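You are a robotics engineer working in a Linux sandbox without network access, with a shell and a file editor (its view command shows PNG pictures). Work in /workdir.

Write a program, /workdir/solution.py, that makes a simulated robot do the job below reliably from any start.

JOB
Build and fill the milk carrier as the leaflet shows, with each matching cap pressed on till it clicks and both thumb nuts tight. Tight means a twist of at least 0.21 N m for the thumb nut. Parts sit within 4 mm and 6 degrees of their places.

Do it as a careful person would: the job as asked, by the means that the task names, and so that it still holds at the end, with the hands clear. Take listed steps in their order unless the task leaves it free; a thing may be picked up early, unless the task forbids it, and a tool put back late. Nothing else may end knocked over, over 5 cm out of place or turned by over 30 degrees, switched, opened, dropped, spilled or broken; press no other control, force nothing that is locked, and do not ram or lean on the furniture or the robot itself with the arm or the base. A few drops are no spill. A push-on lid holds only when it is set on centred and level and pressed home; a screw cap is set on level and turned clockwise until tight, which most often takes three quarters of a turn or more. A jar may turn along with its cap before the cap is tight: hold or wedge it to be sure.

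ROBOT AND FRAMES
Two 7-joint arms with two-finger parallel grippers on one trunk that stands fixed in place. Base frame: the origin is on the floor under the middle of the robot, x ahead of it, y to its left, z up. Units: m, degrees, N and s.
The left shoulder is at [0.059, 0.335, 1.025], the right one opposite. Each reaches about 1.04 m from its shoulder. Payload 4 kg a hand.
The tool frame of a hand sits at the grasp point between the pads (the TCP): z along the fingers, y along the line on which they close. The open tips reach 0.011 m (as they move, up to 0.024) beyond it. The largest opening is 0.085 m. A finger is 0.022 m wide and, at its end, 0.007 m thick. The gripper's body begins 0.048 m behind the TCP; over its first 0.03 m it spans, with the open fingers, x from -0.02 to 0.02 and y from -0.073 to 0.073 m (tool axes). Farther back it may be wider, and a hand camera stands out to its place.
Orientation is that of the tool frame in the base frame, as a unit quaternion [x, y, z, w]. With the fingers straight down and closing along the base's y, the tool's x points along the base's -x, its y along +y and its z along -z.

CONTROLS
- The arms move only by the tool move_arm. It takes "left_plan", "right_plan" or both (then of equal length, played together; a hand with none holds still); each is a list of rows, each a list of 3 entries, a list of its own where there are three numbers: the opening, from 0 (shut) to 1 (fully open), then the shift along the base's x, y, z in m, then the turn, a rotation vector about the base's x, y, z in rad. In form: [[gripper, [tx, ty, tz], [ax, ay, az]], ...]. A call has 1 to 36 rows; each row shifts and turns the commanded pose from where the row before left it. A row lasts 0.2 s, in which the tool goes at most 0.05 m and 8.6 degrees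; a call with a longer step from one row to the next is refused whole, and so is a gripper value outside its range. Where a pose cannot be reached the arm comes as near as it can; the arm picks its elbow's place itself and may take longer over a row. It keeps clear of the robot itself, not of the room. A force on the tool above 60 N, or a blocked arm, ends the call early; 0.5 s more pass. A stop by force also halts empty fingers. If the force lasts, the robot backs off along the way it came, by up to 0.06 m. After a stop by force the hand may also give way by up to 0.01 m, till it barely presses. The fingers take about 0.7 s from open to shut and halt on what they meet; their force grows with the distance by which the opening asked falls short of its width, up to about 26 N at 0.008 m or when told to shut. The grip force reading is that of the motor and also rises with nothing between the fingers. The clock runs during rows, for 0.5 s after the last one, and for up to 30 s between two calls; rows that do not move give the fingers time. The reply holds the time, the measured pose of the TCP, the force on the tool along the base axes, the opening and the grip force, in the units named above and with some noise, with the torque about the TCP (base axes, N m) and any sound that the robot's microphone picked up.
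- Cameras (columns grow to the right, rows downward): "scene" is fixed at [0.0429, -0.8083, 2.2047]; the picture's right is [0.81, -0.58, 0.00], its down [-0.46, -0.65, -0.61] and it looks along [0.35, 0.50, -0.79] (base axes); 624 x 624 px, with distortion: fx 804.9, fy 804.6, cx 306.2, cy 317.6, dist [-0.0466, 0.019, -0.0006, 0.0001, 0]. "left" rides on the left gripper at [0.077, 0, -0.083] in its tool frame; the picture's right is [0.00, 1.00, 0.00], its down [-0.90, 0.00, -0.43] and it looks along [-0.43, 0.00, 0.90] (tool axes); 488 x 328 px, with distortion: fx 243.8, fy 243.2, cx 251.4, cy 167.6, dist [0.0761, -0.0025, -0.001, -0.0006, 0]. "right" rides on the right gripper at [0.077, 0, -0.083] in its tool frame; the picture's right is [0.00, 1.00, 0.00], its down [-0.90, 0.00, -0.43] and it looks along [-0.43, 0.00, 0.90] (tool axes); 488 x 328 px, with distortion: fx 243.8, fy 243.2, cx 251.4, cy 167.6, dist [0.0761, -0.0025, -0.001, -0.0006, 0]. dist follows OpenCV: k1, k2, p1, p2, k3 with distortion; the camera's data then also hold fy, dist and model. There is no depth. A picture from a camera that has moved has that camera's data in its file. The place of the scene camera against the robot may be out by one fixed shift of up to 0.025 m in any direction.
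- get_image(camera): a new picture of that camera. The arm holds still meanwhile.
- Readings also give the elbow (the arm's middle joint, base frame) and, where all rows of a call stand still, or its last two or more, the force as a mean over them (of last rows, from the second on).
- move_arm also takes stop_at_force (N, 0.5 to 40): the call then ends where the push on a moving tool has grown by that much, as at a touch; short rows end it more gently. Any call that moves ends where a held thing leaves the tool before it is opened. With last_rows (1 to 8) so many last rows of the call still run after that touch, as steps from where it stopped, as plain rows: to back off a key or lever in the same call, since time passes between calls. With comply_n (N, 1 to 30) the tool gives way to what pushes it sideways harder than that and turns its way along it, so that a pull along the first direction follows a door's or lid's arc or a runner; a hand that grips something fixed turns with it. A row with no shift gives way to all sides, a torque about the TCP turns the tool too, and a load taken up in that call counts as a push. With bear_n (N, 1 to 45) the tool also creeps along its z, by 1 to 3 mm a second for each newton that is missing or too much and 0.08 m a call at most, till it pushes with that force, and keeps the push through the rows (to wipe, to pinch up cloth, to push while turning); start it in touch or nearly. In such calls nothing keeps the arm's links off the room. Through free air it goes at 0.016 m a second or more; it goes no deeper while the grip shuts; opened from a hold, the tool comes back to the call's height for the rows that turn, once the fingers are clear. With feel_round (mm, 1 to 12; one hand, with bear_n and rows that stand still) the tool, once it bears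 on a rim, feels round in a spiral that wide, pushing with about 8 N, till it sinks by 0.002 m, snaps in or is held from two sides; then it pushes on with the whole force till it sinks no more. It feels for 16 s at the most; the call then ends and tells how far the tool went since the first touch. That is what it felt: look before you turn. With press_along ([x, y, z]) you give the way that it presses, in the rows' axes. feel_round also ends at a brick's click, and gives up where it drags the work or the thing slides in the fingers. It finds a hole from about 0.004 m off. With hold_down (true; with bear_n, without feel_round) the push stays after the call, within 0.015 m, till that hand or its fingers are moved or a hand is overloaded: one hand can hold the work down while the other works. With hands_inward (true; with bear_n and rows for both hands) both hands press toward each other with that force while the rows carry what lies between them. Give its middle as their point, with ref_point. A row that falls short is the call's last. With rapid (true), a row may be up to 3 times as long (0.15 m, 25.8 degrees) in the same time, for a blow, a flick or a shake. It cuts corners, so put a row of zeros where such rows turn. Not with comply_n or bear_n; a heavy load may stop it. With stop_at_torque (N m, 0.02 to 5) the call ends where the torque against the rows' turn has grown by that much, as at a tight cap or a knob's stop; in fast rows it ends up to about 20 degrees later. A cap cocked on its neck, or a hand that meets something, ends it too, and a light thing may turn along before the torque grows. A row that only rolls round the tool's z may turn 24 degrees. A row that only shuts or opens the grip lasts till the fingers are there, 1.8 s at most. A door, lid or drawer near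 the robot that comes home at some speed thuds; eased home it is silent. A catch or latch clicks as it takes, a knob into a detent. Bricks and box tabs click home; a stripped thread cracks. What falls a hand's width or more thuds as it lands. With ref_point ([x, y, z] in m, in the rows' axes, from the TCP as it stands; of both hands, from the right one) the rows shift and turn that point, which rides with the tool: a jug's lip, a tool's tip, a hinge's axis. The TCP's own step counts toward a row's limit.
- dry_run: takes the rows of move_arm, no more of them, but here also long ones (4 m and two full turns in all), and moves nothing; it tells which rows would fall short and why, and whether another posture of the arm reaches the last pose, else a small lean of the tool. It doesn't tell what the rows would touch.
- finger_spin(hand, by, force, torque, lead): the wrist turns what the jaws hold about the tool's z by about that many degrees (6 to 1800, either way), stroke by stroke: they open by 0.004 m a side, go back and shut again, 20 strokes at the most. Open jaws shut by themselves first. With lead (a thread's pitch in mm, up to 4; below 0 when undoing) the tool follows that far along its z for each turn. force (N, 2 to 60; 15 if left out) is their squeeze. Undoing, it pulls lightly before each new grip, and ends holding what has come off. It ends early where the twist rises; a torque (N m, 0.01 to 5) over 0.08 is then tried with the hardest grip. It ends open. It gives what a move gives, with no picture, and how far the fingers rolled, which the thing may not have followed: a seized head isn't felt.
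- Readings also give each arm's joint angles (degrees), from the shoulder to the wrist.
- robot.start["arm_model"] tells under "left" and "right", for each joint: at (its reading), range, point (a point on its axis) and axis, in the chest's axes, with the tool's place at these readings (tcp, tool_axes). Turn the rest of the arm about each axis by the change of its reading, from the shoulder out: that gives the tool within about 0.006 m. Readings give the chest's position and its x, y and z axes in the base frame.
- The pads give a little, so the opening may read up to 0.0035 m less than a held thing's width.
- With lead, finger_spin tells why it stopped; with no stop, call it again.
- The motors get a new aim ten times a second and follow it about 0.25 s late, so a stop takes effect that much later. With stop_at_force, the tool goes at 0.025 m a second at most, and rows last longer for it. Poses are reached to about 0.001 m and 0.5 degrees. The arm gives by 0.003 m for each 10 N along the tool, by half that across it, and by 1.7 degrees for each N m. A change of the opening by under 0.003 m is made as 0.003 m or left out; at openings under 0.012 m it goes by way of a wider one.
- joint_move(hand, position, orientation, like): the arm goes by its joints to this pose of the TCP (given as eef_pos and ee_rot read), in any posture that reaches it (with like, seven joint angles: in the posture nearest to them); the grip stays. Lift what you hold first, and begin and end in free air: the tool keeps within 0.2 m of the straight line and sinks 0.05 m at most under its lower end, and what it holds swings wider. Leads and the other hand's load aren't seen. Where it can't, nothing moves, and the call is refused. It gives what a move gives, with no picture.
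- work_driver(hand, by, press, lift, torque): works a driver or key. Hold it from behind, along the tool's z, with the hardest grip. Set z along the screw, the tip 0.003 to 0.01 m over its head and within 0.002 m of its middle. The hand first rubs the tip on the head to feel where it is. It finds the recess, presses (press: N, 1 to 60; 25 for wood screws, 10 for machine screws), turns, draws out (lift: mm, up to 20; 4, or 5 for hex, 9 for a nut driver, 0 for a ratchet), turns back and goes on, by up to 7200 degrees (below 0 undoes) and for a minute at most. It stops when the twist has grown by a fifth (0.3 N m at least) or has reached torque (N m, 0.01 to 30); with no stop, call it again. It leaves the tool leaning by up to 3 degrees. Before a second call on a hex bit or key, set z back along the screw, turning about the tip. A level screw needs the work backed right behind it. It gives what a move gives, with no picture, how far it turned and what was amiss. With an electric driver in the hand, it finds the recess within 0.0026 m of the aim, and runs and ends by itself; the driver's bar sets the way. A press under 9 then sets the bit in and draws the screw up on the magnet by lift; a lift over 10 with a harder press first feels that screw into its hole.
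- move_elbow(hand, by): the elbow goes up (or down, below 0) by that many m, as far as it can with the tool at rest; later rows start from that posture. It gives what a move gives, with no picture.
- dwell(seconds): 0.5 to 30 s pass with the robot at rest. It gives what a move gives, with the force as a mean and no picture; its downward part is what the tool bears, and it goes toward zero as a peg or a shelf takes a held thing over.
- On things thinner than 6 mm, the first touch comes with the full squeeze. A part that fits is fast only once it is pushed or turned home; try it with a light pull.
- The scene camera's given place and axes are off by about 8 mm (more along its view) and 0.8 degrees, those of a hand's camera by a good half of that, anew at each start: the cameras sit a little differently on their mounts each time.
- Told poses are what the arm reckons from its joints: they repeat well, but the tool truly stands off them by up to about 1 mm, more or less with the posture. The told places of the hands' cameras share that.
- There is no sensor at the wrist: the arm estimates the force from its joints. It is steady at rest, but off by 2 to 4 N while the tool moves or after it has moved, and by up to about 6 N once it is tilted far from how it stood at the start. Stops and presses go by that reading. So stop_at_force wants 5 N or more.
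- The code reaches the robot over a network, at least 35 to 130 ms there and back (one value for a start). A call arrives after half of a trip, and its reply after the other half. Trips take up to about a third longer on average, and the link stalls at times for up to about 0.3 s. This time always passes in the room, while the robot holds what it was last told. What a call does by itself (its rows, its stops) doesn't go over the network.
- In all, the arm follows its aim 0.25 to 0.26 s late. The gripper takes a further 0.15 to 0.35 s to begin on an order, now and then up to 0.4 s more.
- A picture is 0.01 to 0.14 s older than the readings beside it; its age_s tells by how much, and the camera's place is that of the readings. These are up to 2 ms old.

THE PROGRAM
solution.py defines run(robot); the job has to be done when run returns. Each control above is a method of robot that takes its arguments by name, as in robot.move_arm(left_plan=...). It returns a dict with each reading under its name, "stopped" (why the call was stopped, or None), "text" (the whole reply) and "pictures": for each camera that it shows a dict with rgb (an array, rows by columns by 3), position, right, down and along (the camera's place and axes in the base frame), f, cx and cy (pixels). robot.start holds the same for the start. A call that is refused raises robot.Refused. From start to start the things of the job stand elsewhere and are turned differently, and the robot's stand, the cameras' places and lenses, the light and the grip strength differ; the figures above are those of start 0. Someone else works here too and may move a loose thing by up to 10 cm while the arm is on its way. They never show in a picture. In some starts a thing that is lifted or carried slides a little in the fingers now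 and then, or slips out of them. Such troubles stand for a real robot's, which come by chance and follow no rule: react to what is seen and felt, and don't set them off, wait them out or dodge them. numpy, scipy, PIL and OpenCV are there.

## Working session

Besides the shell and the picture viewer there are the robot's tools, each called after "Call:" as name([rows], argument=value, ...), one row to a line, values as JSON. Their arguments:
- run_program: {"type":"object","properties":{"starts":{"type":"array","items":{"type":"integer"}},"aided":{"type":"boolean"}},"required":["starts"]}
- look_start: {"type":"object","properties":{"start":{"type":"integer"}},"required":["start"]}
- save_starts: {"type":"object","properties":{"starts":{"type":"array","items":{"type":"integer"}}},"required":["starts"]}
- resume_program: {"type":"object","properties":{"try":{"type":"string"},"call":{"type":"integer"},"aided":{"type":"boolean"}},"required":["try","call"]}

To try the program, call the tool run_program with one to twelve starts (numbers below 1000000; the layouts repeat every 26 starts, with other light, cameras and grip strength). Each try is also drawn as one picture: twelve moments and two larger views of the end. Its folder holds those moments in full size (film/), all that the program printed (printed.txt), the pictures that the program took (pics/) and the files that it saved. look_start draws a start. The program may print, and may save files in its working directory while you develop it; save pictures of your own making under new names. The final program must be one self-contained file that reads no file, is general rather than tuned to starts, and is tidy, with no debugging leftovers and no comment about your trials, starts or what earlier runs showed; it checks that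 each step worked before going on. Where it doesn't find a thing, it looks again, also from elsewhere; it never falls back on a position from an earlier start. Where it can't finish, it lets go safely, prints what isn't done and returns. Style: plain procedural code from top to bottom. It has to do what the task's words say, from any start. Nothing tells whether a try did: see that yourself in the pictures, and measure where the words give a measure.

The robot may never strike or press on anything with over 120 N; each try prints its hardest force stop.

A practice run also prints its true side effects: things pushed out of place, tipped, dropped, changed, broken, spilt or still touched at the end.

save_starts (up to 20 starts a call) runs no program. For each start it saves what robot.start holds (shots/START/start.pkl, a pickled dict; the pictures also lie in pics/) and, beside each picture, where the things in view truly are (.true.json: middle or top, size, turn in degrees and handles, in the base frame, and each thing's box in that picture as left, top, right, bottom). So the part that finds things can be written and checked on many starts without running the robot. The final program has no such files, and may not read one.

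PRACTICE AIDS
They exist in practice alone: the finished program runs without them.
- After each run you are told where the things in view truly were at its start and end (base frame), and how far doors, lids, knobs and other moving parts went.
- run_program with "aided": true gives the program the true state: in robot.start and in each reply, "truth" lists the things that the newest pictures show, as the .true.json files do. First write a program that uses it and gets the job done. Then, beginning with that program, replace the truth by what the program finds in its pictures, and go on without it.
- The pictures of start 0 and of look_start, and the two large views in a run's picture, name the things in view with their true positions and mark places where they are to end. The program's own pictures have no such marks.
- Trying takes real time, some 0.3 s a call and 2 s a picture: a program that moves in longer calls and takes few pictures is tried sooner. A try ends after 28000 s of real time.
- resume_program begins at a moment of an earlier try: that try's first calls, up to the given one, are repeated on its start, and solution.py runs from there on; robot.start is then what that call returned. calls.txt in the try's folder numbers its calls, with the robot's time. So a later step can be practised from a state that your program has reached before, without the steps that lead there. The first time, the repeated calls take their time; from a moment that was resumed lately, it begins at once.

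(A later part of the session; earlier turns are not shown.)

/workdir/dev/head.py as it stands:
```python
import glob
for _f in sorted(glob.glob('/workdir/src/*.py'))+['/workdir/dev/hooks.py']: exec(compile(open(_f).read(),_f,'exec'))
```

```bash
cd /workdir && wc -l src/*.py dev/*.py && cat solution.py && cat src/a_base.py
```

```text
   282 src/a_base.py
   197 src/b_models.py
   284 src/c_vision.py
   190 src/d_plan.py
   209 src/e_look.py
   235 src/f_handle.py
   139 src/g_build.py
    11 dev/b1.py
    16 dev/b2.py
    36 dev/b3.py
     5 dev/b4.py
    13 dev/c1.py
    29 dev/c2.py
     5 dev/data.py
     6 dev/e1.py
     4 dev/e10.py
    14 dev/e2.py
    24 dev/e3.py
    29 dev/e4.py
     9 dev/e5.py
    24 dev/e6.py
    21 dev/e7.py
    23 dev/e8.py
    14 dev/e9.py
    10 dev/f2.py
    11 dev/f3.py
    35 dev/feas.py
    42 dev/fit.py
     2 dev/head.py
    89 dev/hooks.py
    75 dev/lib.py
    18 dev/mont.py
    16 dev/off.py
    25 dev/p1.py
    33 dev/p2.py
     9 dev/show.py
    46 dev/survey_data.py
    32 dev/t1.py
    34 dev/t2.py
    21 dev/t3.py
    30 dev/vis.py
  2347 total
exec(open('/workdir/dev/head.py').read())
def run(robot):
    robot=Spy(robot);begin(robot)
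    guarded(survey) and (checkpoint_here('survey') or guarded(make_room)) and (checkpoint_here('room') or guarded(build))
    print(CALLS,PICS,round(time.process_time()),CPU)
"""Build the milk carrier, fill it, cap the bottles and screw the handle on.

Things are modelled as boxes and edges. Colours find them, their edges give their exact
places, and every move is checked against the boxes before it is made.
Lengths are in metres and angles in radians. A "frame" is a 4 x 4 pose. A "pose" of a hand is
(x, y, z, twist, lean about x, lean about y), where twist is the heading of its camera side.
"""
import itertools

import cv2
import numpy as np
from scipy.optimize import least_squares
from scipy.spatial.transform import Rotation

DEG = np.pi / 180
TABLE = 0.74
SIDES = ("left", "right")
DOWN = np.diag([1.0, -1.0, -1.0])
UP = np.array([0, 0, 1.0, 0, 0, 0])
NOTHING = np.zeros((0, 4, 4))
WIDEST = 0.085
WRIST, UPPER_ARM, FOREARM = 0.3097, 0.4208, 0.3143
CAMERA_AT = np.array([0.077, 0.0, -0.083])
CAMERA_AXES = np.array([[0, 1, 0], [-0.9027, 0, -0.4303], [-0.4303, 0, 0.9027]]).T

STATE = {}   # the robot and its last reply
HANDS = {}   # for each hand: shoulder, aim, opening, camera mount and what it holds
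THINGS = {}  # for each thing found: its kind and its frame


class Trouble(Exception):
    """A step could not be done."""


class Dropped(Trouble):
    """The named thing has left the fingers."""


# ---------------------------------------------------------------- geometry

def frame(x=0.0, y=0.0, z=0.0, yaw=0.0, tilt=(0.0, 0.0)):
    result = np.eye(4)
    result[:3, :3] = cv2.Rodrigues(np.array([0.0, 0.0, yaw]))[0] @ cv2.Rodrigues(np.array([*tilt, 0.0], float))[0]
    result[:3, 3] = x, y, z
    return result


def placed(where, points):
    return np.asarray(points) @ where[:3, :3].T + where[:3, 3]


def yaw_of(where):
    return np.arctan2(where[1, 0], where[0, 0])


def wrapped(angle, period=2 * np.pi):
    return (angle + period / 2) % period - period / 2


def unit(vectors):
    return vectors / (np.linalg.norm(vectors, axis=-1, keepdims=True) + 1e-12)


def box(x0, x1, y0, y1, z0, z1):
    """A box as a matrix whose columns are its three half axes and its middle."""
    result = np.diag([abs(x1 - x0) / 2, abs(y1 - y0) / 2, abs(z1 - z0) / 2, 1.0])
    result[:3, 3] = (x0 + x1) / 2, (y0 + y1) / 2, (z0 + z1) / 2
    return result


def beam(start, end, across):
    """A box from start to end with the half axis `across` and a third one of across[3]."""
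    result = np.eye(4)
    along = (np.array(end) - start) / 2
    result[:3] = np.column_stack([along, across[:3], unit(np.cross(along, across[:3])) * across[3], along + start])
    return result


def cylinder(radius, z0, z1):
    return [frame(yaw=k * 45 * DEG) @ box(-0.96 * radius, 0.96 * radius, -0.4 * radius, 0.4 * radius, z0, z1)
            for k in range(4)]


def gaps(moving, fixed, far=0.03):
    """For each set of boxes in `moving`, its least distance from the `fixed` boxes, up to `far`."""
    result = np.full(len(moving), far)
    if not len(fixed):
        return result
    apart = np.abs(moving[:, :, None, :3, 3] - fixed[:, :3, 3])
    apart -= np.abs(moving[:, :, None, :3, :3]).sum(-1) + np.abs(fixed[:, :3, :3]).sum(-1)
    k, i, j = np.nonzero(apart.max(-1) < far)
    a, b = moving[k, i, :3], fixed[j, :3]
    rows_a, rows_b = a[:, :, :3].transpose(0, 2, 1), b[:, :, :3].transpose(0, 2, 1)
    crossed = np.cross(unit(rows_a)[:, :, None], unit(rows_b)[:, None]).reshape(-1, 9, 3)
    axes = unit(np.concatenate([rows_a, rows_b, crossed + 1e-9], 1))
    gap = np.abs(axes @ (a - b)[:, :, 3:])[..., 0] - np.abs(axes @ a[:, :, :3]).sum(2) - np.abs(axes @ b[:, :, :3]).sum(2)
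    np.minimum.at(result, k, gap.max(1))
    return result


def hidden(eye, points, boxes, slack=0.0015):
    """Which points a box hides from the eye."""
    if not len(boxes):
        return np.zeros(len(points), bool)
    inverse = np.linalg.inv(boxes)
    start = inverse[:, :3, :3] @ eye + inverse[:, :3, 3]
    step = np.einsum("bij,pj->pbi", inverse[:, :3, :3], points - eye) + 1e-12
    near, far = (-np.sign(step) - start) / step, (np.sign(step) - start) / step
    through = np.minimum(far.min(2), 1) - np.maximum(near.max(2), 0)
    return through.max(1) * np.linalg.norm(points - eye, axis=1) > slack


# ---------------------------------------------------------------- the hands

def tip_of(opening):
    """How far the finger tips reach beyond the TCP."""
    return np.sqrt(0.0602 ** 2 - (opening / 2 - 0.0047) ** 2) - 0.0358


def hand_boxes(opening):
    tip, half, swing = tip_of(opening), opening / 2, 0.8 * (1 - opening / WIDEST) - 0.119
    boxes = [box(-0.02, 0.02, -0.045, 0.045, -0.08, -0.048), box(-0.0375, 0.0375, -0.044, 0.044, -0.14, -0.075),
             box(-0.056, -0.03, -0.025, 0.025, -0.118, -0.08), box(0.03, 0.1, -0.016, 0.016, -0.118, -0.08),
             box(-0.047, 0.083, -0.047, 0.047, -0.175, -0.133), box(-0.046, 0.046, -0.046, 0.046, -0.36, -0.175)]
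    for s in (-1, 1):
        knuckle = np.array([0, s * (0.0306 + 0.0317 * np.cos(swing)), -0.083 + 0.0317 * np.sin(swing)])
        boxes += [box(-0.011, 0.011, s * half, s * (half + 0.008), tip - 0.038, tip),
                  box(-0.009, 0.009, s * half, s * (half + 0.0145), tip - 0.038, tip - 0.008),
                  box(-0.0195, 0.0195, s * (half + 0.001), s * (half + 0.031), tip - 0.06, tip - 0.038),
                  beam([0, s * (half + 0.025), tip - 0.048], knuckle, [0.0195, 0, 0, 0.0075]),
                  box(-0.0195, 0.0195, s * 0.03, knuckle[1] + s * 0.0075, -0.095, knuckle[2] + 0.007)]
    return np.array(boxes)


def frames_of(poses):
    poses = np.atleast_2d(poses)
    result = np.tile(np.eye(4), (len(poses), 1, 1))
    turn = Rotation.from_rotvec(poses[:, 3:4] * [0, 0, 1]) * Rotation.from_rotvec(poses[:, [4, 5, 5]] * [1, 1, 0])
    result[:, :3, :3] = turn.as_matrix() @ DOWN
    result[:, :3, 3] = poses[:, :3]
    return result


def frame_of(pose):
    return frames_of(pose)[0]


def azimuth(side, point):
    away = np.asarray(point)[..., :2] - HANDS[side]["shoulder"][:2]
    return np.arctan2(away[..., 1], away[..., 0])


def poses_of(side, frames, twist_near=None):
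    """The poses for tool frames, with the twist that keeps the last joint nearest to its middle."""
    frames = np.reshape(frames, (-1, 4, 4))
    turn = Rotation.from_matrix(frames[:, :3, :3] @ DOWN)
    near = azimuth(side, frames[:, :3, 3] - WRIST * frames[:, :3, 2]) if twist_near is None else twist_near
    twist = near + wrapped(2 * np.arctan2(*turn.as_quat().T[2:]) - near)
    lean = (Rotation.from_rotvec(-twist[:, None] * [0, 0, 1]) * turn).as_rotvec()
    return np.column_stack([frames[:, :3, 3], twist, lean[:, :2]])


def pose_of(side, where, twist_near=None):
    return poses_of(side, where, twist_near)[0]


def limits(side, poses):
    """With the elbow on top, the margins of the wrist's distance from the shoulder, of its bend and of its roll."""
    poses = np.atleast_2d(poses)
    frames = frames_of(poses)
    across, along = frames[:, :3, 0], frames[:, :3, 2]
    wrist = frames[:, :3, 3] - WRIST * along
    line = wrist - HANDS[side]["shoulder"]
    distance = np.linalg.norm(line, axis=1)
    line = unit(line)
    cosine = np.clip((distance ** 2 + FOREARM ** 2 - UPPER_ARM ** 2) / (2 * distance * FOREARM), -1, 1)[:, None]
    forearm = cosine * line - np.sqrt(1 - cosine ** 2) * unit([0, 0, 1] - line * line[:, 2:])
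    bend = np.arccos(np.clip((forearm * along).sum(1), -1, 1))
    rough = poses[:, 3] - azimuth(side, wrist)
    roll = rough + wrapped(np.arctan2((np.cross(across, forearm) * along).sum(1), (across * forearm).sum(1)) - rough)
    return np.array([0.727 - distance, distance - 0.35, 0.2 * (113 * DEG - bend), 0.2 * (bend - 18 * DEG), 0.2 * (167 * DEG - np.abs(roll))])


def reach(side, poses):
    """How far inside the arm's easy reach the poses lie; below zero they lie outside it."""
    return limits(side, poses).min(0)


def between(poses, step=0.045, turn=8 * DEG):
    """The poses after the first one, with as many put between them as the steps need."""
    result = []
    for a, b in zip(poses[:-1], poses[1:]):
        count = int(max(1, np.ceil(np.linalg.norm((b - a)[:3]) / step - 1e-6), np.ceil(np.linalg.norm((b - a)[3:]) / turn - 1e-6)))
        while count > 1 and turned(np.linspace(a, b, count + 1)).max() > turn:
            count += 1
        result.extend(np.linspace(a, b, count + 1)[1:])
    return np.array(result)


def turns(poses):
    axes = frames_of(poses)[:, :3, :3]
    return Rotation.from_matrix(axes[1:] @ axes[:-1].transpose(0, 2, 1)).as_rotvec()


def turned(poses):
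    return np.linalg.norm(turns(poses), axis=1)


def tool(side):
    """The tool frame as the arm last read it."""
    reply = STATE["reply"]
    result = np.eye(4)
    result[:3, :3] = Rotation.from_quat(reply[side + "_ee_rot"]).as_matrix()
    result[:3, 3] = reply[side + "_eef_pos"]
    return result


def reading(side, name):
    return np.array(STATE["reply"][side + "_" + name], float)


def read_pose(side):
    roll = HANDS[side]["roll sign"] * reading(side, "joint angles")[6] * DEG
    where = tool(side)
    return pose_of(side, where, azimuth(side, where[:3, 3] - WRIST * where[:3, 2]) + roll)


def begin(robot):
    STATE.clear()
    THINGS.clear()
    STATE.update(robot=robot, reply=robot.start)
    chest = np.array(robot.start["chest axes"], float)
    for side in SIDES:
        model = robot.start["arm_model"][side]
        HANDS[side] = {"shoulder": robot.start["chest position"] + np.array(model["point"][1]) @ chest,
                       "roll sign": -np.sign(np.dot(model["axis"][6], model["tool_axes"][2])),
                       "opening": WIDEST, "mount": np.zeros(6), "holds": None, "grip": np.eye(4)}
        HANDS[side]["aim"] = read_pose(side)
        HANDS[side]["home"] = HANDS[side]["aim"].copy()


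def rows_for(side, path):
    """The arm takes rows to four decimals, so they are rounded in such a way that the errors don't add up."""
    grip = float(np.clip(HANDS[side]["opening"] / WIDEST, 0, 1))
    sums = np.hstack([path[:, :3], np.cumsum(np.vstack([np.zeros(3), turns(path)]), axis=0)])
    return [[grip, row[:3], row[3:]] for row in np.diff(sums.round(4), axis=0).round(4).tolist()]


def take_reply(reply):
    STATE["reply"] = reply
    for side, hand in HANDS.items():
        if hand["holds"]:
            THINGS[hand["holds"]]["at"] = tool(side) @ hand["grip"]
    return reply


def play(paths, **options):
    """Lead each hand along its path of poses. Returns why the arms were stopped, or None."""
    plans = {side: rows_for(side, path) for side, path in paths.items()}
    for first in range(0, max(map(len, plans.values())), 36):
        stopped = take_reply(STATE["robot"].move_arm(**{side + "_plan": rows[first:first + 36] for side, rows in plans.items()}, **options))["stopped"]
        if stopped:
            break
    for side, path in paths.items():
        error = pose_of(side, tool(side), path[-1, 3]) - path[-1]
        if not stopped and "bear_n" not in options and (np.abs(error).max() > 0.04 or np.linalg.norm(error[:3]) > 0.007):
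            stopped = "fell short"
        if stopped and "row's line" in stopped:
            line = np.vstack([path[0], between(path, 0.0002, 0.2 * DEG)])
            HANDS[side]["aim"] = line[np.argmin(np.linalg.norm((line - path[-1] - error) * [1, 1, 1, 0.03, 0.03, 0.03], axis=1))]
        else:
            HANDS[side]["aim"] = read_pose(side) if stopped or "bear_n" in options else path[-1]
    return stopped


def move(side, *poses, step=0.045, turn=8 * DEG, rest=0, opening=None, **options):
    """Go through the poses in straight lines and rest for some rows. Returns why the arm was stopped, or None."""
    hand = HANDS[side]
    if opening is not None:
        hand["opening"] = opening
    path = np.array([hand["aim"], *between([hand["aim"], *poses], step, turn)])
    return play({side: np.concatenate([path, np.tile(path[-1], (rest if poses else max(rest, 1), 1))])}, **options)
```

```bash
cd /workdir && cat src/b_models.py src/c_vision.py
```

```text
# ---------------------------------------------------------------- the things

# Each colour is a range of log(red / green), log(green / blue) and log brightness, against the table's grey.
COLOURS = {"grey": (-0.07, 0.07, -0.09, 0.09, -1.0, 0.55), "white": (-0.13, 0.12, -0.2, 0.15, 0.08, 9),
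           "wood": (0.1, 0.36, 0.2, 0.5, -0.9, 9), "brown": (0.18, 0.45, 0.05, 0.3, -1.2, 0.3),
           "red": (0.42, 9, -0.15, 0.42, -1.6, 9), "green": (-9, -0.2, 0.12, 9, -1.2, 9),
           "olive": (-0.3, -0.03, 0.1, 0.5, -1.3, 0.5), "blue": (-9, -0.22, -9, -0.1, -1.2, 9),
           "yellow": (-0.1, 0.42, 0.55, 9, -0.6, 9), "cream": (-0.15, 0.3, 0.25, 9, 0.35, 9),
           "dark": (-9, 9, -9, 9, -9, -0.35)}


def colours(*names):
    return sum(2 ** list(COLOURS).index(name) for name in names)


def circle(radius, x=0.0, y=0.0, count=24):
    angles = np.arange(count) * 2 * np.pi / count
    return np.column_stack([x + radius * np.cos(angles), y + radius * np.sin(angles)])


def oblong(half_x, half_y, x=0.0, y=0.0, corner=0.0):
    cut = [(half_x, half_y - corner), (half_x - corner, half_y)] if corner else [(half_x, half_y)]
    half = np.array(cut + [(-a, b) for a, b in cut[::-1]])
    return np.vstack([half, -half]) + [x, y]


def prism(outline, low, high, upright=False, ends=(0, 1), sides=True, spacing=0.004, shortest=0.0):
    """Points on the edges of a prism over a counter-clockwise outline; an upright one lies in the x-z plane.

    Each row holds the point, the edge's direction, the normals of its two faces and their widths.
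    """
    outline = np.column_stack([outline, np.zeros(len(outline))])
    steps = np.roll(outline, -1, 0) - outline
    lengths, up = np.linalg.norm(steps, axis=1), np.array([0, 0, 1.0])
    normals = np.cross(unit(steps), up)
    lines = []
    for i, start in enumerate(outline):
        if lengths[i] > shortest:
            lines += [(start + up * (low, high)[end], steps[i], up * (2 * end - 1), normals[i],
                       np.ptp(outline @ normals[i]), high - low) for end in ends]
        if sides:
            lines.append((start + up * low, up * (high - low), normals[i - 1], normals[i], lengths[i - 1], lengths[i]))
    rows = []
    for start, step, first, second, *widths in lines:
        count = max(1, int(np.linalg.norm(step) / spacing))
        rows += [[*(start + step * (k + 0.5) / count), *unit(step), *first, *second, *widths] for k in range(count)]
    rows = np.array(rows)
    if upright:
        rows[:, :12] = (rows[:, :12].reshape(-1, 4, 3)[:, :, [0, 2, 1]] * [1, -1, 1]).reshape(-1, 12)
    return rows


def ring(radius, height, count=12):
    return prism(circle(radius, count=count), height - 0.005, height, ends=(1,), sides=False)


def probes(*groups):
    """Points with the colours expected there, from (colours, points in plan, height).

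    Colours below zero are ones that must not be there. Each group counts alike. The first point is the key one.
    On round things, x points to the camera.
    """
    return np.array([[x, y, z, tint, 1 / len(plan) / len(groups)] for tint, plan, z in groups for x, y in plan])


def kind(boxes, edges, samples=None, height=TABLE, symmetry=0):
    """`symmetry` is the turn after which the thing looks the same, 0 for round things."""
    edges = np.vstack(edges)
    return {"boxes": np.array(boxes), "edges": edges, "probes": samples, "height": height, "symmetry": symmetry,
            "radius": np.linalg.norm(edges[:, :2], axis=1).max()}


def cross_edges(places, y0, y1, z, count):
    """Short edges across a board's top, closely sampled so that they weigh against its long ones. Each has its place and its facing."""
    return np.array([[x, y, z, 0, 1, 0, 0, 0, 1, 0.8 * facing, 0, -0.6, 1, 1e-6]
                     for x, facing in places for y in np.linspace(y0 + 0.0015, y1 - 0.0015, count)])


def board(length, thickness, height, slots=()):
    places = [(s * x, s * facing) for x, facing in [(length / 2, 1), *slots] for s in (-1, 1)]
    return kind([box(-length / 2, length / 2, -thickness / 2, thickness / 2, 0, height)],
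                [prism(oblong(length / 2, thickness / 2), 0, height),
                 cross_edges(places, -thickness / 2, thickness / 2, height, 9)], symmetry=np.pi)


def end_board():
    boxes = [box(-0.083, 0.083, -0.005, 0.005, 0, 0.079), box(-0.0242, 0.0242, -0.005, 0.005, 0.079, 0.16)]
    half = [(0.083, 0), (0.083, 0.079), (0.0242, 0.166)]
    edges = [prism(half + [(-x, z) for x, z in half[::-1]], -0.005, 0.005, True)]
    edges[0] = edges[0][(edges[0][:, 2] < 0.162) | (np.abs(edges[0][:, 0]) > 0.011)]
    for s in (-1, 1):
        boxes += [beam([s * 0.0623, 0, 0.065], [s * 0.0038, 0, 0.152], [0, 0.005, 0, 0.025]),
                  box(s * 0.01, s * 0.0242, -0.005, 0.005, 0.16, 0.166), box(s * 0.0285, s * 0.0515, -0.005, 0.005, -0.012, 0),
                  box(s * 0.0075, s * 0.063, 0.005, 0.011, 0, 0.071), box(s * 0.075, s * 0.083, 0.005, 0.011, 0, 0.071)]
        edges += [prism(oblong(0.0277, 0.003, s * 0.0353, 0.008), 0, 0.071, ends=(1,), sides=False, shortest=0.01),
                  cross_edges([(s * 0.0101, -s), (s * 0.0242, s)], -0.005, 0.005, 0.166, 7),
                  cross_edges([(s * 0.0078, -s), (s * 0.0632, s), (s * 0.075, -s), (s * 0.0828, s)], 0.006, 0.011, 0.071, 3)]
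    return kind(boxes, edges, symmetry=2 * np.pi)


def disc(radius, height, tint, hole=0.0):
    edges = [prism(circle(radius), 0, height)] + ([prism(circle(hole, count=8)[::-1], 0, height, ends=(1,), sides=False)] if hole else [])
    return kind(cylinder(radius, 0, height), edges,
                probes((tint, circle(0.65 * radius, count=8), height), (GREY, circle(radius + 0.016, count=12), 0.007)))


def pad_strips():
    """The light strips on the sides of the shut pads, with x toward the wrist and z toward the camera."""
    edges = np.vstack([prism(oblong(0.017, 0.0025, -0.0037, s * 0.00323), 0, 0.011, ends=(1,), sides=False, spacing=0.0015) for s in (-1, 1)])
    edges[:, 9:] = 0, 0, -1, 1, 1
    return kind([box(-0.024, 0.01, -0.005, 0.005, 0, 0.001)], [edges], symmetry=np.pi)


GREY, WHITE, WOOD, BLUE, PAINT = colours("grey"), colours("white"), colours("wood"), colours("blue"), colours("red", "green")
MORTISES = [(x, y) for x in (-0.04, 0.04) for y in (-0.091, 0.091)]
ROD, ROD_TOP = 0.108, 0.193
SHEET, PADS = frame(tilt=(0, 30 * DEG)), frame(tilt=(0, 90 * DEG))
KINDS = {
    "floor": kind([box(-0.088, 0.088, -0.124, 0.124, -0.016, 0)]
                  + [box(-0.003, 0.003, y - 0.003, y + 0.003, 0, ROD_TOP) for y in (-ROD, ROD)],
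                  [prism(oblong(0.088, 0.124, corner=0.01), -0.016, 0, ends=(1,), sides=False, shortest=0.02, spacing=0.005)]
                  + [prism(oblong(0.0125, 0.0056, *at)[::-1], -0.016, 0, ends=(1,), sides=False) for at in MORTISES],
                  probes((WOOD, np.vstack([[0, 0], oblong(0.078, 0.114, corner=0.05), oblong(0.078, 0.114)]), 0),
                         (-WOOD, oblong(0.1, 0.136, corner=0.05), -0.008), (colours("dark"), MORTISES, 0)),
                  TABLE + 0.016, np.pi),
    "rack": kind([box(-0.1, 0.1, -0.089, 0.182, 0, 0.02)],
                 [prism(oblong(0.1, 0.1355, y=0.0465), 0, 0.02, ends=(1,), sides=False, spacing=0.006)],
                 probes((colours("wood", "brown"), [(0, 0)] + [(x, y) for x in (-0.02, 0.02) for y in (0.11, 0.158)], 0.06),
                        (colours("olive"), [(x, y) for x in (0, -0.07, 0.07) for y in (0.036, 0.07)], 0.07),
                        (WOOD, [(x, y) for x in (-0.092, 0.092) for y in (-0.08, -0.04, 0.02, 0.06)], 0.02),
                        (GREY, [(x, y) for x in (-0.118, 0.118) for y in (-0.07, 0, 0.06)] + [(-0.06, -0.1), (0.06, -0.1)], 0.01)),
                 symmetry=2 * np.pi),
    "table": kind([box(-0.4, 0.8, 0, 0.2, 0, 1.0), box(0, 0.8, -1.2, 0, -0.05, 0)],
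                  [prism([(0, 0), (0, -0.8), (0.001, -0.001), (0.5, 0)], -0.001, 0, ends=(1,), sides=False, spacing=0.012)],
                  probes((GREY, [(0.025, -0.025), (0.15, -0.025), (0.3, -0.025), (0.45, -0.025)], 0),
                         (GREY, [(0.015, -0.1 * k) for k in range(1, 9)], 0),
                         (-GREY, [(0.1 * k, 0.012) for k in range(5)], 0),
                         (-GREY, [(-0.015, -0.1 * k) for k in range(1, 9)], 0)), symmetry=2 * np.pi),
    "leaflet": kind([SHEET @ box(0, 0.004, -0.21, 0.21, 0, 0.3)],
                    [prism([(0, 0.21), (0, -0.21), (0.001, -0.21), (0.001, 0.21)], 0, 0.001, ends=(1,), sides=False, shortest=0.1, spacing=0.008)],
                    probes((WHITE, [(0.007, 0.05 * k) for k in (0, -4, -3, -2, -1, 1, 2, 3, 4)], 0.012),
                           (GREY, [(-0.012, 0.05 * k) for k in range(-4, 5)], 0),
                           (WHITE, [(0.03, -0.203), (0.03, 0.203)], 0.052), (GREY, [(0.02, -0.225), (0.02, 0.225)], 0.035)),
                    symmetry=2 * np.pi),
    "pads": pad_strips(),
    "end board": end_board(),
    "long divider": board(0.171, 0.012, 0.06, [(0.013, 1), (0.023, -1)]),
    "side board": board(0.171, 0.008, 0.07),
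    "short divider": board(0.128, 0.006, 0.06),
    "block": kind([box(-0.027, 0.027, -0.013, 0.013, 0, 0.104)],
                  [prism(oblong(0.0267, 0.0126, corner=0.003), 0.001, 0.099, shortest=0.01), ring(0.0085, 0.104)],
                  probes((BLUE, np.vstack([[0, 0], oblong(0.02, 0.007)]), 0.04), (BLUE, oblong(0.02, 0.007), 0.099), (WHITE, [(0, 0)], 0.104),
                         (-BLUE, oblong(0.036, 0.022, corner=0.015), 0.11)), symmetry=np.pi),
    "bottle": kind(cylinder(0.027, 0, 0.1) + cylinder(0.022, 0.1, 0.116) + cylinder(0.0165, 0.116, 0.14),
                   [ring(0.0166, 0.1396, 36), prism(circle(0.0271), 0.043, 0.084, spacing=0.006), prism(circle(0.0268), 0.001, 0.04, ends=(0,), sides=False)],
                   probes((PAINT, [(0.026, 0), (0.023, -0.013), (0.023, 0.013)], 0.052), (PAINT, [(0.026, 0), (0.017, -0.019), (0.017, 0.019)], 0.075),
                          (-PAINT, [(0.027, 0)], 0.015), (-PAINT, [(0.025, 0), (0, -0.034), (0, 0.034)], 0.1),
                          (WHITE | GREY, circle(0.012, count=6), 0.14), (WHITE, circle(0.012, count=6), 0.14))),
    "cap": disc(0.02, 0.015, PAINT),
    "nut": disc(0.014, 0.016, colours("yellow", "cream"), 0.0035),
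    "bar": kind([box(-0.12, 0.12, -0.0085, 0.0085, 0, 0.016)],
                [prism(oblong(0.12, 0.0085), 0, 0.016)]
                + [prism(circle(0.004, x, count=8)[::-1], 0, 0.016, ends=(1,), sides=False) for x in (-ROD, ROD)],
                probes((colours("brown"), [(0.023 * k, 0) for k in (0, -5, -4, -3, -2, -1, 1, 2, 3, 4, 5)], 0.014),
                       (GREY, [(x, y) for x in (-0.09, 0, 0.09) for y in (-0.022, 0.022)], 0.008),
                       (GREY, [(-0.132, 0), (0.132, 0)], 0.008)), symmetry=np.pi),
}
# The boards in the rack: name, kind and the place of each one's foot.
RACK = [("short divider 1", "short divider", -0.068, 0.005), ("short divider 2", "short divider", -0.036, 0.005),
        ("long divider", "long divider", 0.0, 0.005), ("side board 1", "side board", 0.036, 0.005),
        ("side board 2", "side board", 0.07, 0.005), ("end board 1", "end board", 0.11, 0.018), ("end board 2", "end board", 0.158, 0.018)]
LOOSE = {"block": 2, "bottle": 4, "bar": 1, "cap": 4, "nut": 2}


def add_thing(name, of_kind, where):
    THINGS[name] = {"kind": of_kind, "at": where, "seated": False}


def members(name):
    """The floor carries the parts that are seated on it."""
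    return [name] + [part for part, thing in THINGS.items() if name == "floor" and thing["seated"]]


def set_frame(name, where):
    shift = where @ np.linalg.inv(THINGS[name]["at"])
    for part in members(name):
        THINGS[part]["at"] = shift @ THINGS[part]["at"]


def model_of(name):
    return KINDS[THINGS[name]["kind"]]


def boxes_of(names):
    return np.concatenate([NOTHING] + [THINGS[name]["at"] @ model_of(name)["boxes"] for name in names])


# ---------------------------------------------------------------- seeing

def make_view(camera, picture):
    view = {"camera": camera, "image": picture["rgb"].astype(np.float32), "told": np.eye(4), "hand": NOTHING,
            "lens": (picture["f"], picture["fy"], picture["cx"], picture["cy"], *picture["dist"])}
    view["told"][:3] = np.column_stack([picture[key] for key in ("right", "down", "along", "position")])
    if camera in SIDES:
        view["tool"] = tool(camera)
        view["tool"][:3, :3] = view["told"][:3, :3] @ CAMERA_AXES.T
        view["told"][:3, 3] = placed(view["tool"], CAMERA_AT)
        view["hand"] = view["tool"] @ hand_boxes(float(np.clip(reading(camera, "opening"), 0, WIDEST)))[6:]
    return view


def snap(camera):
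    view = make_view(camera, STATE["robot"].get_image(camera=camera)["pictures"][camera])
    if camera in SIDES and HANDS[camera]["holds"]:
        THINGS[HANDS[camera]["holds"]]["at"] = view["tool"] @ HANDS[camera]["grip"]
    return view


def moved(where, twist):
    """The frame shifted and turned in its own axes."""
    step = np.eye(4)
    step[:3, :3], step[:3, 3] = cv2.Rodrigues(np.array(twist[3:], float))[0], twist[:3]
    return where @ step


def eye_of(view):
    return moved(view["told"], HANDS[view["camera"]]["mount"]) if view["camera"] in SIDES else view["told"]


def project(view, points, eye=None):
    """The pixels of points, and whether they lie in the picture."""
    eye = eye_of(view) if eye is None else eye
    local = (points - eye[:3, 3]) @ eye[:3, :3]
    fx, fy, cx, cy, k1, k2, p1, p2, k3 = view["lens"]
    x, y = local[..., 0] / np.maximum(local[..., 2], 0.005), local[..., 1] / np.maximum(local[..., 2], 0.005)
    r = np.minimum(x * x + y * y, 3.0)
    scale = 1 + r * (k1 + r * (k2 + r * k3))
    u = fx * (x * scale + 2 * p1 * x * y + p2 * (r + 2 * x * x)) + cx
    v = fy * (y * scale + 2 * p2 * x * y + p1 * (r + 2 * y * y)) + cy
    rows, columns = view["image"].shape[:2]
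    return np.stack([u, v], -1), (local[..., 2] > 0.02) & (u > 3) & (u < columns - 4) & (v > 3) & (v < rows - 4)


def tints(view):
    logs = np.log(cv2.GaussianBlur(view["image"], (0, 0), 0.8) + 4)
    return np.dstack([logs[..., 0] - logs[..., 1], logs[..., 1] - logs[..., 2], logs[..., 1]])


def table_grey(views):
    """The most common nearly neutral tint of middling brightness."""
    samples = np.vstack([tints(view)[::3, ::3].reshape(-1, 3) for view in views])
    samples = samples[(np.abs(samples - [0.02, 0.06, 4.65]) < [0.16, 0.16, 0.55]).all(1)]
    grey = np.median(samples, axis=0)
    for width in (0.08, 0.05, 0.04):
        grey = np.median(samples[(np.abs(samples - grey)[:, :2] < width).all(1)], axis=0)
    return grey


def colour_map(view):
    """For each pixel, one bit for each colour that it may have."""
    if "colours" not in view:
        tint = tints(view) - STATE.get(view["camera"] + " grey", table_grey([view]))
        view["colours"] = sum(2 ** bit * (cv2.inRange(tint, np.array(span[::2], float), np.array(span[1::2], float)) > 0)
                              for bit, span in enumerate(COLOURS.values()))
    return view["colours"]


def cover_map(view, names):
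    """For each pixel, the height of the tallest known thing or finger that it shows."""
    cover = np.zeros(view["image"].shape[:2], np.float32)
    boxes = np.concatenate([boxes_of(names), view["hand"]])
    corners = (boxes[:, None, :3] @ np.array(list(itertools.product((-1, 1), (-1, 1), (-1, 1), (1,))))[..., None])[..., 0]
    pixels, tops = np.clip(project(view, corners)[0], -2000, 2000), corners[..., 2].max(1)
    for i in np.argsort(tops):
        cv2.fillConvexPoly(cover, cv2.convexHull(pixels[i].round().astype(np.int32)), float(tops[i]))
    return cv2.dilate(cover, np.ones((5, 5), np.uint8))


def movables(but=()):
    return [name for name in THINGS if name not in ("table", "leaflet", *but)]


def probe(views, covers, samples, spots, is_round):
    """For a thing at each of the spots (x, y, z, yaw): in how many views each sample has its colour, and in how many it shows."""
    wanted = samples[:, 3].round().astype(int)
    hits, shown = np.zeros((2, len(spots), len(samples)))
    for view, cover in zip(views, covers):
        away = view["told"][:2, 3] - spots[:, :2]
        turn = np.exp(1j * (np.arctan2(away[:, 1:], away[:, :1]) if is_round else spots[:, 3:])) * (samples[:, 0] + 1j * samples[:, 1])
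        points = spots[:, None, :3] + np.stack([turn.real, turn.imag, 0 * turn.real + samples[:, 2]], -1)
        pixels, inside = project(view, points)
        u, v = np.where(inside[..., None], pixels + 0.5, 0).astype(int).transpose(2, 0, 1)
        inside &= cover[v, u] < points[..., 2] + 0.001
        hits += inside & ((colour_map(view)[v, u] & np.abs(wanted) > 0) == (wanted > 0))
        shown += inside
    return hits, shown


def candidates(of_kind, views, middle, radius, step=0.005, yaws=None):
    """Frames within the radius at which the colours fit this kind of thing, best first, with their scores."""
    model, covers = KINDS[of_kind], [cover_map(view, movables()) for view in views]
    samples, is_round = model["probes"], not model["symmetry"]
    if yaws is None:
        yaws = np.arange(0, model["symmetry"] or 0.1, min(1.5 * step / model["radius"], 20 * DEG))
    grid = np.mgrid[-radius:radius:step, -radius:radius:step].reshape(2, -1).T
    grid = grid[np.linalg.norm(grid, axis=1) < radius] + middle[:2]
    grid = np.column_stack([grid, np.full(len(grid), model["height"]), np.full(len(grid), yaws[len(yaws) // 2])])
    hits, shown = probe(views, covers, samples[:1], grid, is_round)
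    grid = grid[(hits[:, 0] > 0.3 * shown[:, 0]) | (of_kind == "table")]
    spots, scores = [], []
    for yaw in yaws:
        spots.append(np.column_stack([grid[:, :3], np.full(len(grid), yaw)]))
        hits, shown = probe(views, covers, samples, spots[-1], is_round)
        scores.append(((hits + 0.1) / (shown + 0.2)) @ samples[:, 4])
    spots, scores = np.vstack(spots), np.concatenate(scores)
    while len(spots) and scores.max() > 0.55:
        best = np.argmax(scores)
        yield frame(*spots[best]), scores[best]
        keep = np.linalg.norm((spots - spots[best])[:, :2], axis=1) > 0.025
        spots, scores = spots[keep], scores[keep]


def trace(view, name, span):
    """The points on a thing's edges that the view shows, their pixels and normals, and the contrast along each normal."""
    edges, where, eye = model_of(name)["edges"], THINGS[name]["at"], eye_of(view)
    points = placed(where, edges[:, :3])
    along, first, second = (edges[:, 3:12].reshape(-1, 3, 3) @ where[:3, :3].T).transpose(1, 0, 2)
    sight = eye[:3, 3] - points
    distance = np.linalg.norm(sight, axis=1)
    widths = np.column_stack([(first * sight).sum(1), (second * sight).sum(1)]) * edges[:, 12:] * view["lens"][0] / distance[:, None] ** 2
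    outline = widths[:, 0] * widths[:, 1] < 0
    crease = (widths.min(1) > 2) & ((first * second).sum(1) < 0.87)
    pixels, inside = project(view, points)
    tangent = project(view, points + 0.001 * along)[0] - pixels
    keep = np.flatnonzero(inside & (outline | crease) & (np.linalg.norm(tangent, axis=1) > 0.3e-3 * view["lens"][0] / distance))
    if len(keep):
        keep = keep[~hidden(eye[:3, 3], points[keep], np.concatenate([boxes_of(movables([name])), view["hand"]]))]
    if len(keep):
        keep = keep[~hidden(eye[:3, 3], points[keep], boxes_of([name]), 0.006)]
    if not len(keep):
        return None
    pixels, tangent = pixels[keep], unit(tangent[keep])
    normal = tangent[:, ::-1] * [-1, 1]
    half = int(4 * (np.clip(1.5 * span * view["lens"][0] / distance[keep].min(), 0, 45) + 4))
    line = pixels[:, None] + normal[:, None] * (np.arange(-half - 3, half + 4) / 4)[:, None]
    profile = sum(cv2.remap(view["image"], *(line + k * tangent[:, None]).astype(np.float32).transpose(2, 0, 1), cv2.INTER_CUBIC,
                            borderMode=cv2.BORDER_REPLICATE) for k in (-1, 0, 1)) / 3
    contrast = np.linalg.norm(profile[:, 6:] - profile[:, :-6], axis=2)
    level = cv2.blur(profile.mean(2), (25, 1))[:, 3:-3]
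    return {"view": view, "points": edges[keep, :3], "pixels": pixels, "normal": normal, "contrast": contrast / (level + 30)}


def trace_all(views, name, span):
    """The traces of a thing and of the boards that it carries, with their points in its own frame."""
    traces = []
    for view, part in itertools.product(views, members(name)):
        seen = trace(view, part, span) if part == name or THINGS[part]["kind"] not in LOOSE else None
        if seen:
            traces.append(dict(seen, points=placed(np.linalg.inv(THINGS[name]["at"]) @ THINGS[part]["at"], seen["points"])))
    return traces


def shifts(seen, where, eye=None):
    """How far along their normals the traced points lie, in pixels, with the thing at another frame."""
    return ((project(seen["view"], placed(where, seen["points"]), eye)[0] - seen["pixels"]) * seen["normal"]).sum(1)


def peaks(seen, near, width):
    """The place of the best edge within `width` pixels of `near` on each normal, and its weight."""
    contrast = seen["contrast"]
    half, rows = contrast.shape[1] // 2, np.arange(len(contrast))
    away = (np.arange(-half + 1, half) / 4 - near[:, None]) / width
    top = (contrast[:, 1:-1] >= contrast[:, 2:]) & (contrast[:, 1:-1] > contrast[:, :-2]) & (np.abs(away) < 1)
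    merit = top * contrast[:, 1:-1] * (1 - 0.7 * away ** 2)
    index = np.argmax(merit, axis=1) + 1
    before, peak, after = contrast[rows, index - 1], contrast[rows, index], contrast[rows, index + 1]
    place = (index - half + 0.5 * (before - after) / np.minimum(before - 2 * peak + after, -1e-9)) / 4
    weight = (merit.max(1) > 0) * np.clip((peak - 0.04) / 0.15, 0, 1)
    return np.where(weight > 0, place, near), weight


def on_table(name):
    """The ways in which a thing can move on the table, each scaled to move its edges by about one unit."""
    model = model_of(name)
    return np.diag([1, 1, 0, 0, 0, 1 / model["radius"]])[[0, 1, 5] if model["symmetry"] else [0, 1]]


def align(name, views, span, ways=None, stiffness=None):
    """Move a thing's model onto its edges in the views, by up to `span` in each of the ways.

    Returns the share of its edge points that lie on edges and the uncertainty of each way.
    """
    ways = on_table(name) if ways is None else ways
    stiffness = np.full(len(ways), 0.3 / span) if stiffness is None else stiffness
    start, total = THINGS[name]["at"], np.zeros(len(ways))
    for coarse in (True, False):
        traces = trace_all(views, name, span if coarse else 0.001)
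        if not traces:
            return 0.0, np.full(len(ways), span)
        slopes = [np.column_stack([shifts(seen, moved(start, (total + 1e-4 * way) @ ways)) for way in np.eye(len(ways))]) / 1e-4 for seen in traces]
        slope, step = np.vstack(slopes), np.zeros(len(ways))
        if coarse:
            count = min(len(ways), 3)
            steps = int(np.clip(span * np.percentile(np.abs(slope[:, :count]).max(1), 80), 2, 11))
            grid = np.array(list(itertools.product(np.linspace(-span, span, 2 * steps + 1), repeat=count)), np.float32)
            merit = np.zeros(len(grid))
            for seen, part in zip(traces, slopes):
                few = slice(None, None, 1 + len(slope) // 500)
                contrast = np.tanh(seen["contrast"][few] / 0.25)
                index = np.clip(4 * grid @ part[few, :count].T.astype(np.float32) + contrast.shape[1] / 2, 0, contrast.shape[1] - 1)
                merit += contrast[np.arange(len(contrast)), index.astype(int)].sum(1)
            step[:count] = grid[np.argmax(merit * (1 - 0.03 * (grid ** 2).sum(1) / span ** 2))]
        for width in (2.5, 2.0) if coarse else (1.5, 1.5):
            place, weight = np.hstack([peaks(seen, part @ step, width) for seen, part in zip(traces, slopes)])
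            for _ in range(4):
                trust = weight / (1 + ((place - slope @ step) / (0.3 * width)) ** 2)
                normal = slope.T @ (slope * trust[:, None]) + np.diag(stiffness ** 2)
                step = np.linalg.solve(normal, slope.T @ (trust * place) - stiffness ** 2 * total)
        total = total + step
        set_frame(name, moved(start, total @ ways))
    share = np.mean((weight > 0.3) * (np.abs(place - slope @ step) < 0.8)) * min(1, len(place) / 12)
    return share, 0.5 * np.sqrt(np.diag(np.linalg.inv(normal)))


def search(of_kind, count, views, middle, radius, span=0.006, least=1.15, **grid):
    """The frames of up to `count` new things of a kind within the radius, whose colours and edges both fit."""
    tried = []
    for where, score in itertools.islice(candidates(of_kind, views, middle, radius, **grid), 2 * count + 4):
        add_thing("trial", of_kind, where)
        share = align("trial", views, span)[0]
        tried.append((score + share, THINGS.pop("trial")["at"]))
    taken, found = boxes_of(movables() if of_kind in LOOSE else []), []
    for merit, where in sorted(tried, key=lambda trial: -trial[0]):
        boxes = where @ KINDS[of_kind]["boxes"]
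        if merit > least and len(found) < count and gaps(boxes[None], taken)[0] > -0.006:
            found.append(where)
            taken = np.concatenate([taken, boxes])
    return found


def paint_of(name, views):
    """Whether a bottle's label or a cap is red or green; None if the views don't show it."""
    spot = np.array([[*THINGS[name]["at"][:3, 3], 0]])
    samples = model_of(name)["probes"]
    samples = samples[samples[:, 3] == PAINT]
    covers = [cover_map(view, movables([name])) for view in views]
    red, green = (probe(views, covers, samples * [1, 1, 1, colours(paint) / PAINT, 1], spot, True)[0].sum() for paint in ("red", "green"))
    return "red" if red > 2 * green + 1 else "green" if green > 2 * red + 1 else None


def calibrate(views):
    """Fit the mounts of the hands' cameras to the edges of the floor and of the shut pads."""
    blends = []
    for side in SIDES:
        own = [view for view in views if view["camera"] == side]
        blends += [dict(view, image=np.mean([each["image"] for each in own], axis=0), hand=NOTHING) for view in own[:1]]
    for floor_span, pad_span in ((0.016, None), (0.002, 0.012), (0.002, 0.002), (0.001, 0.001)):
        floor, found = THINGS["floor"]["at"], []
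        for view in views:
            if align("floor", [view], floor_span)[0] > 0.4:
                found.append((None, trace(view, "floor", 0.001)))
            THINGS["floor"]["at"] = floor
        for view in blends if pad_span else ():
            add_thing("pads", "pads", view["tool"] @ PADS)
            align("pads", [view], pad_span, np.eye(6)[:2])
            found.append((view["tool"] @ PADS, trace(view, "pads", 0.001)))
            del THINGS["pads"]
        found = [(where, seen, *peaks(seen, np.zeros(len(seen["points"])), 1.5)) for where, seen in found if seen]

        def misfit(values):
            at, mount = moved(floor, values[12:] @ on_table("floor")), dict(zip(SIDES, values[:12].reshape(2, 6)))
            errors = [(shifts(seen, at if where is None else where, moved(seen["view"]["told"], mount[seen["view"]["camera"]])) - place) * weight
                      for where, seen, place, weight in found]
            return np.concatenate(errors + [values * ([100, 100, 100, 50, 50, 50] * 2 + [10] * 3)])

        values = np.concatenate([HANDS[side]["mount"] for side in SIDES] + [np.zeros(3)])
        values = least_squares(misfit, values, loss="soft_l1", f_scale=0.3, x_scale=1e-3, max_nfev=25).x
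        THINGS["floor"]["at"] = moved(floor, values[12:] @ on_table("floor"))
        for side, mount in zip(SIDES, values[:12].reshape(2, 6)):
            HANDS[side]["mount"] = mount
```

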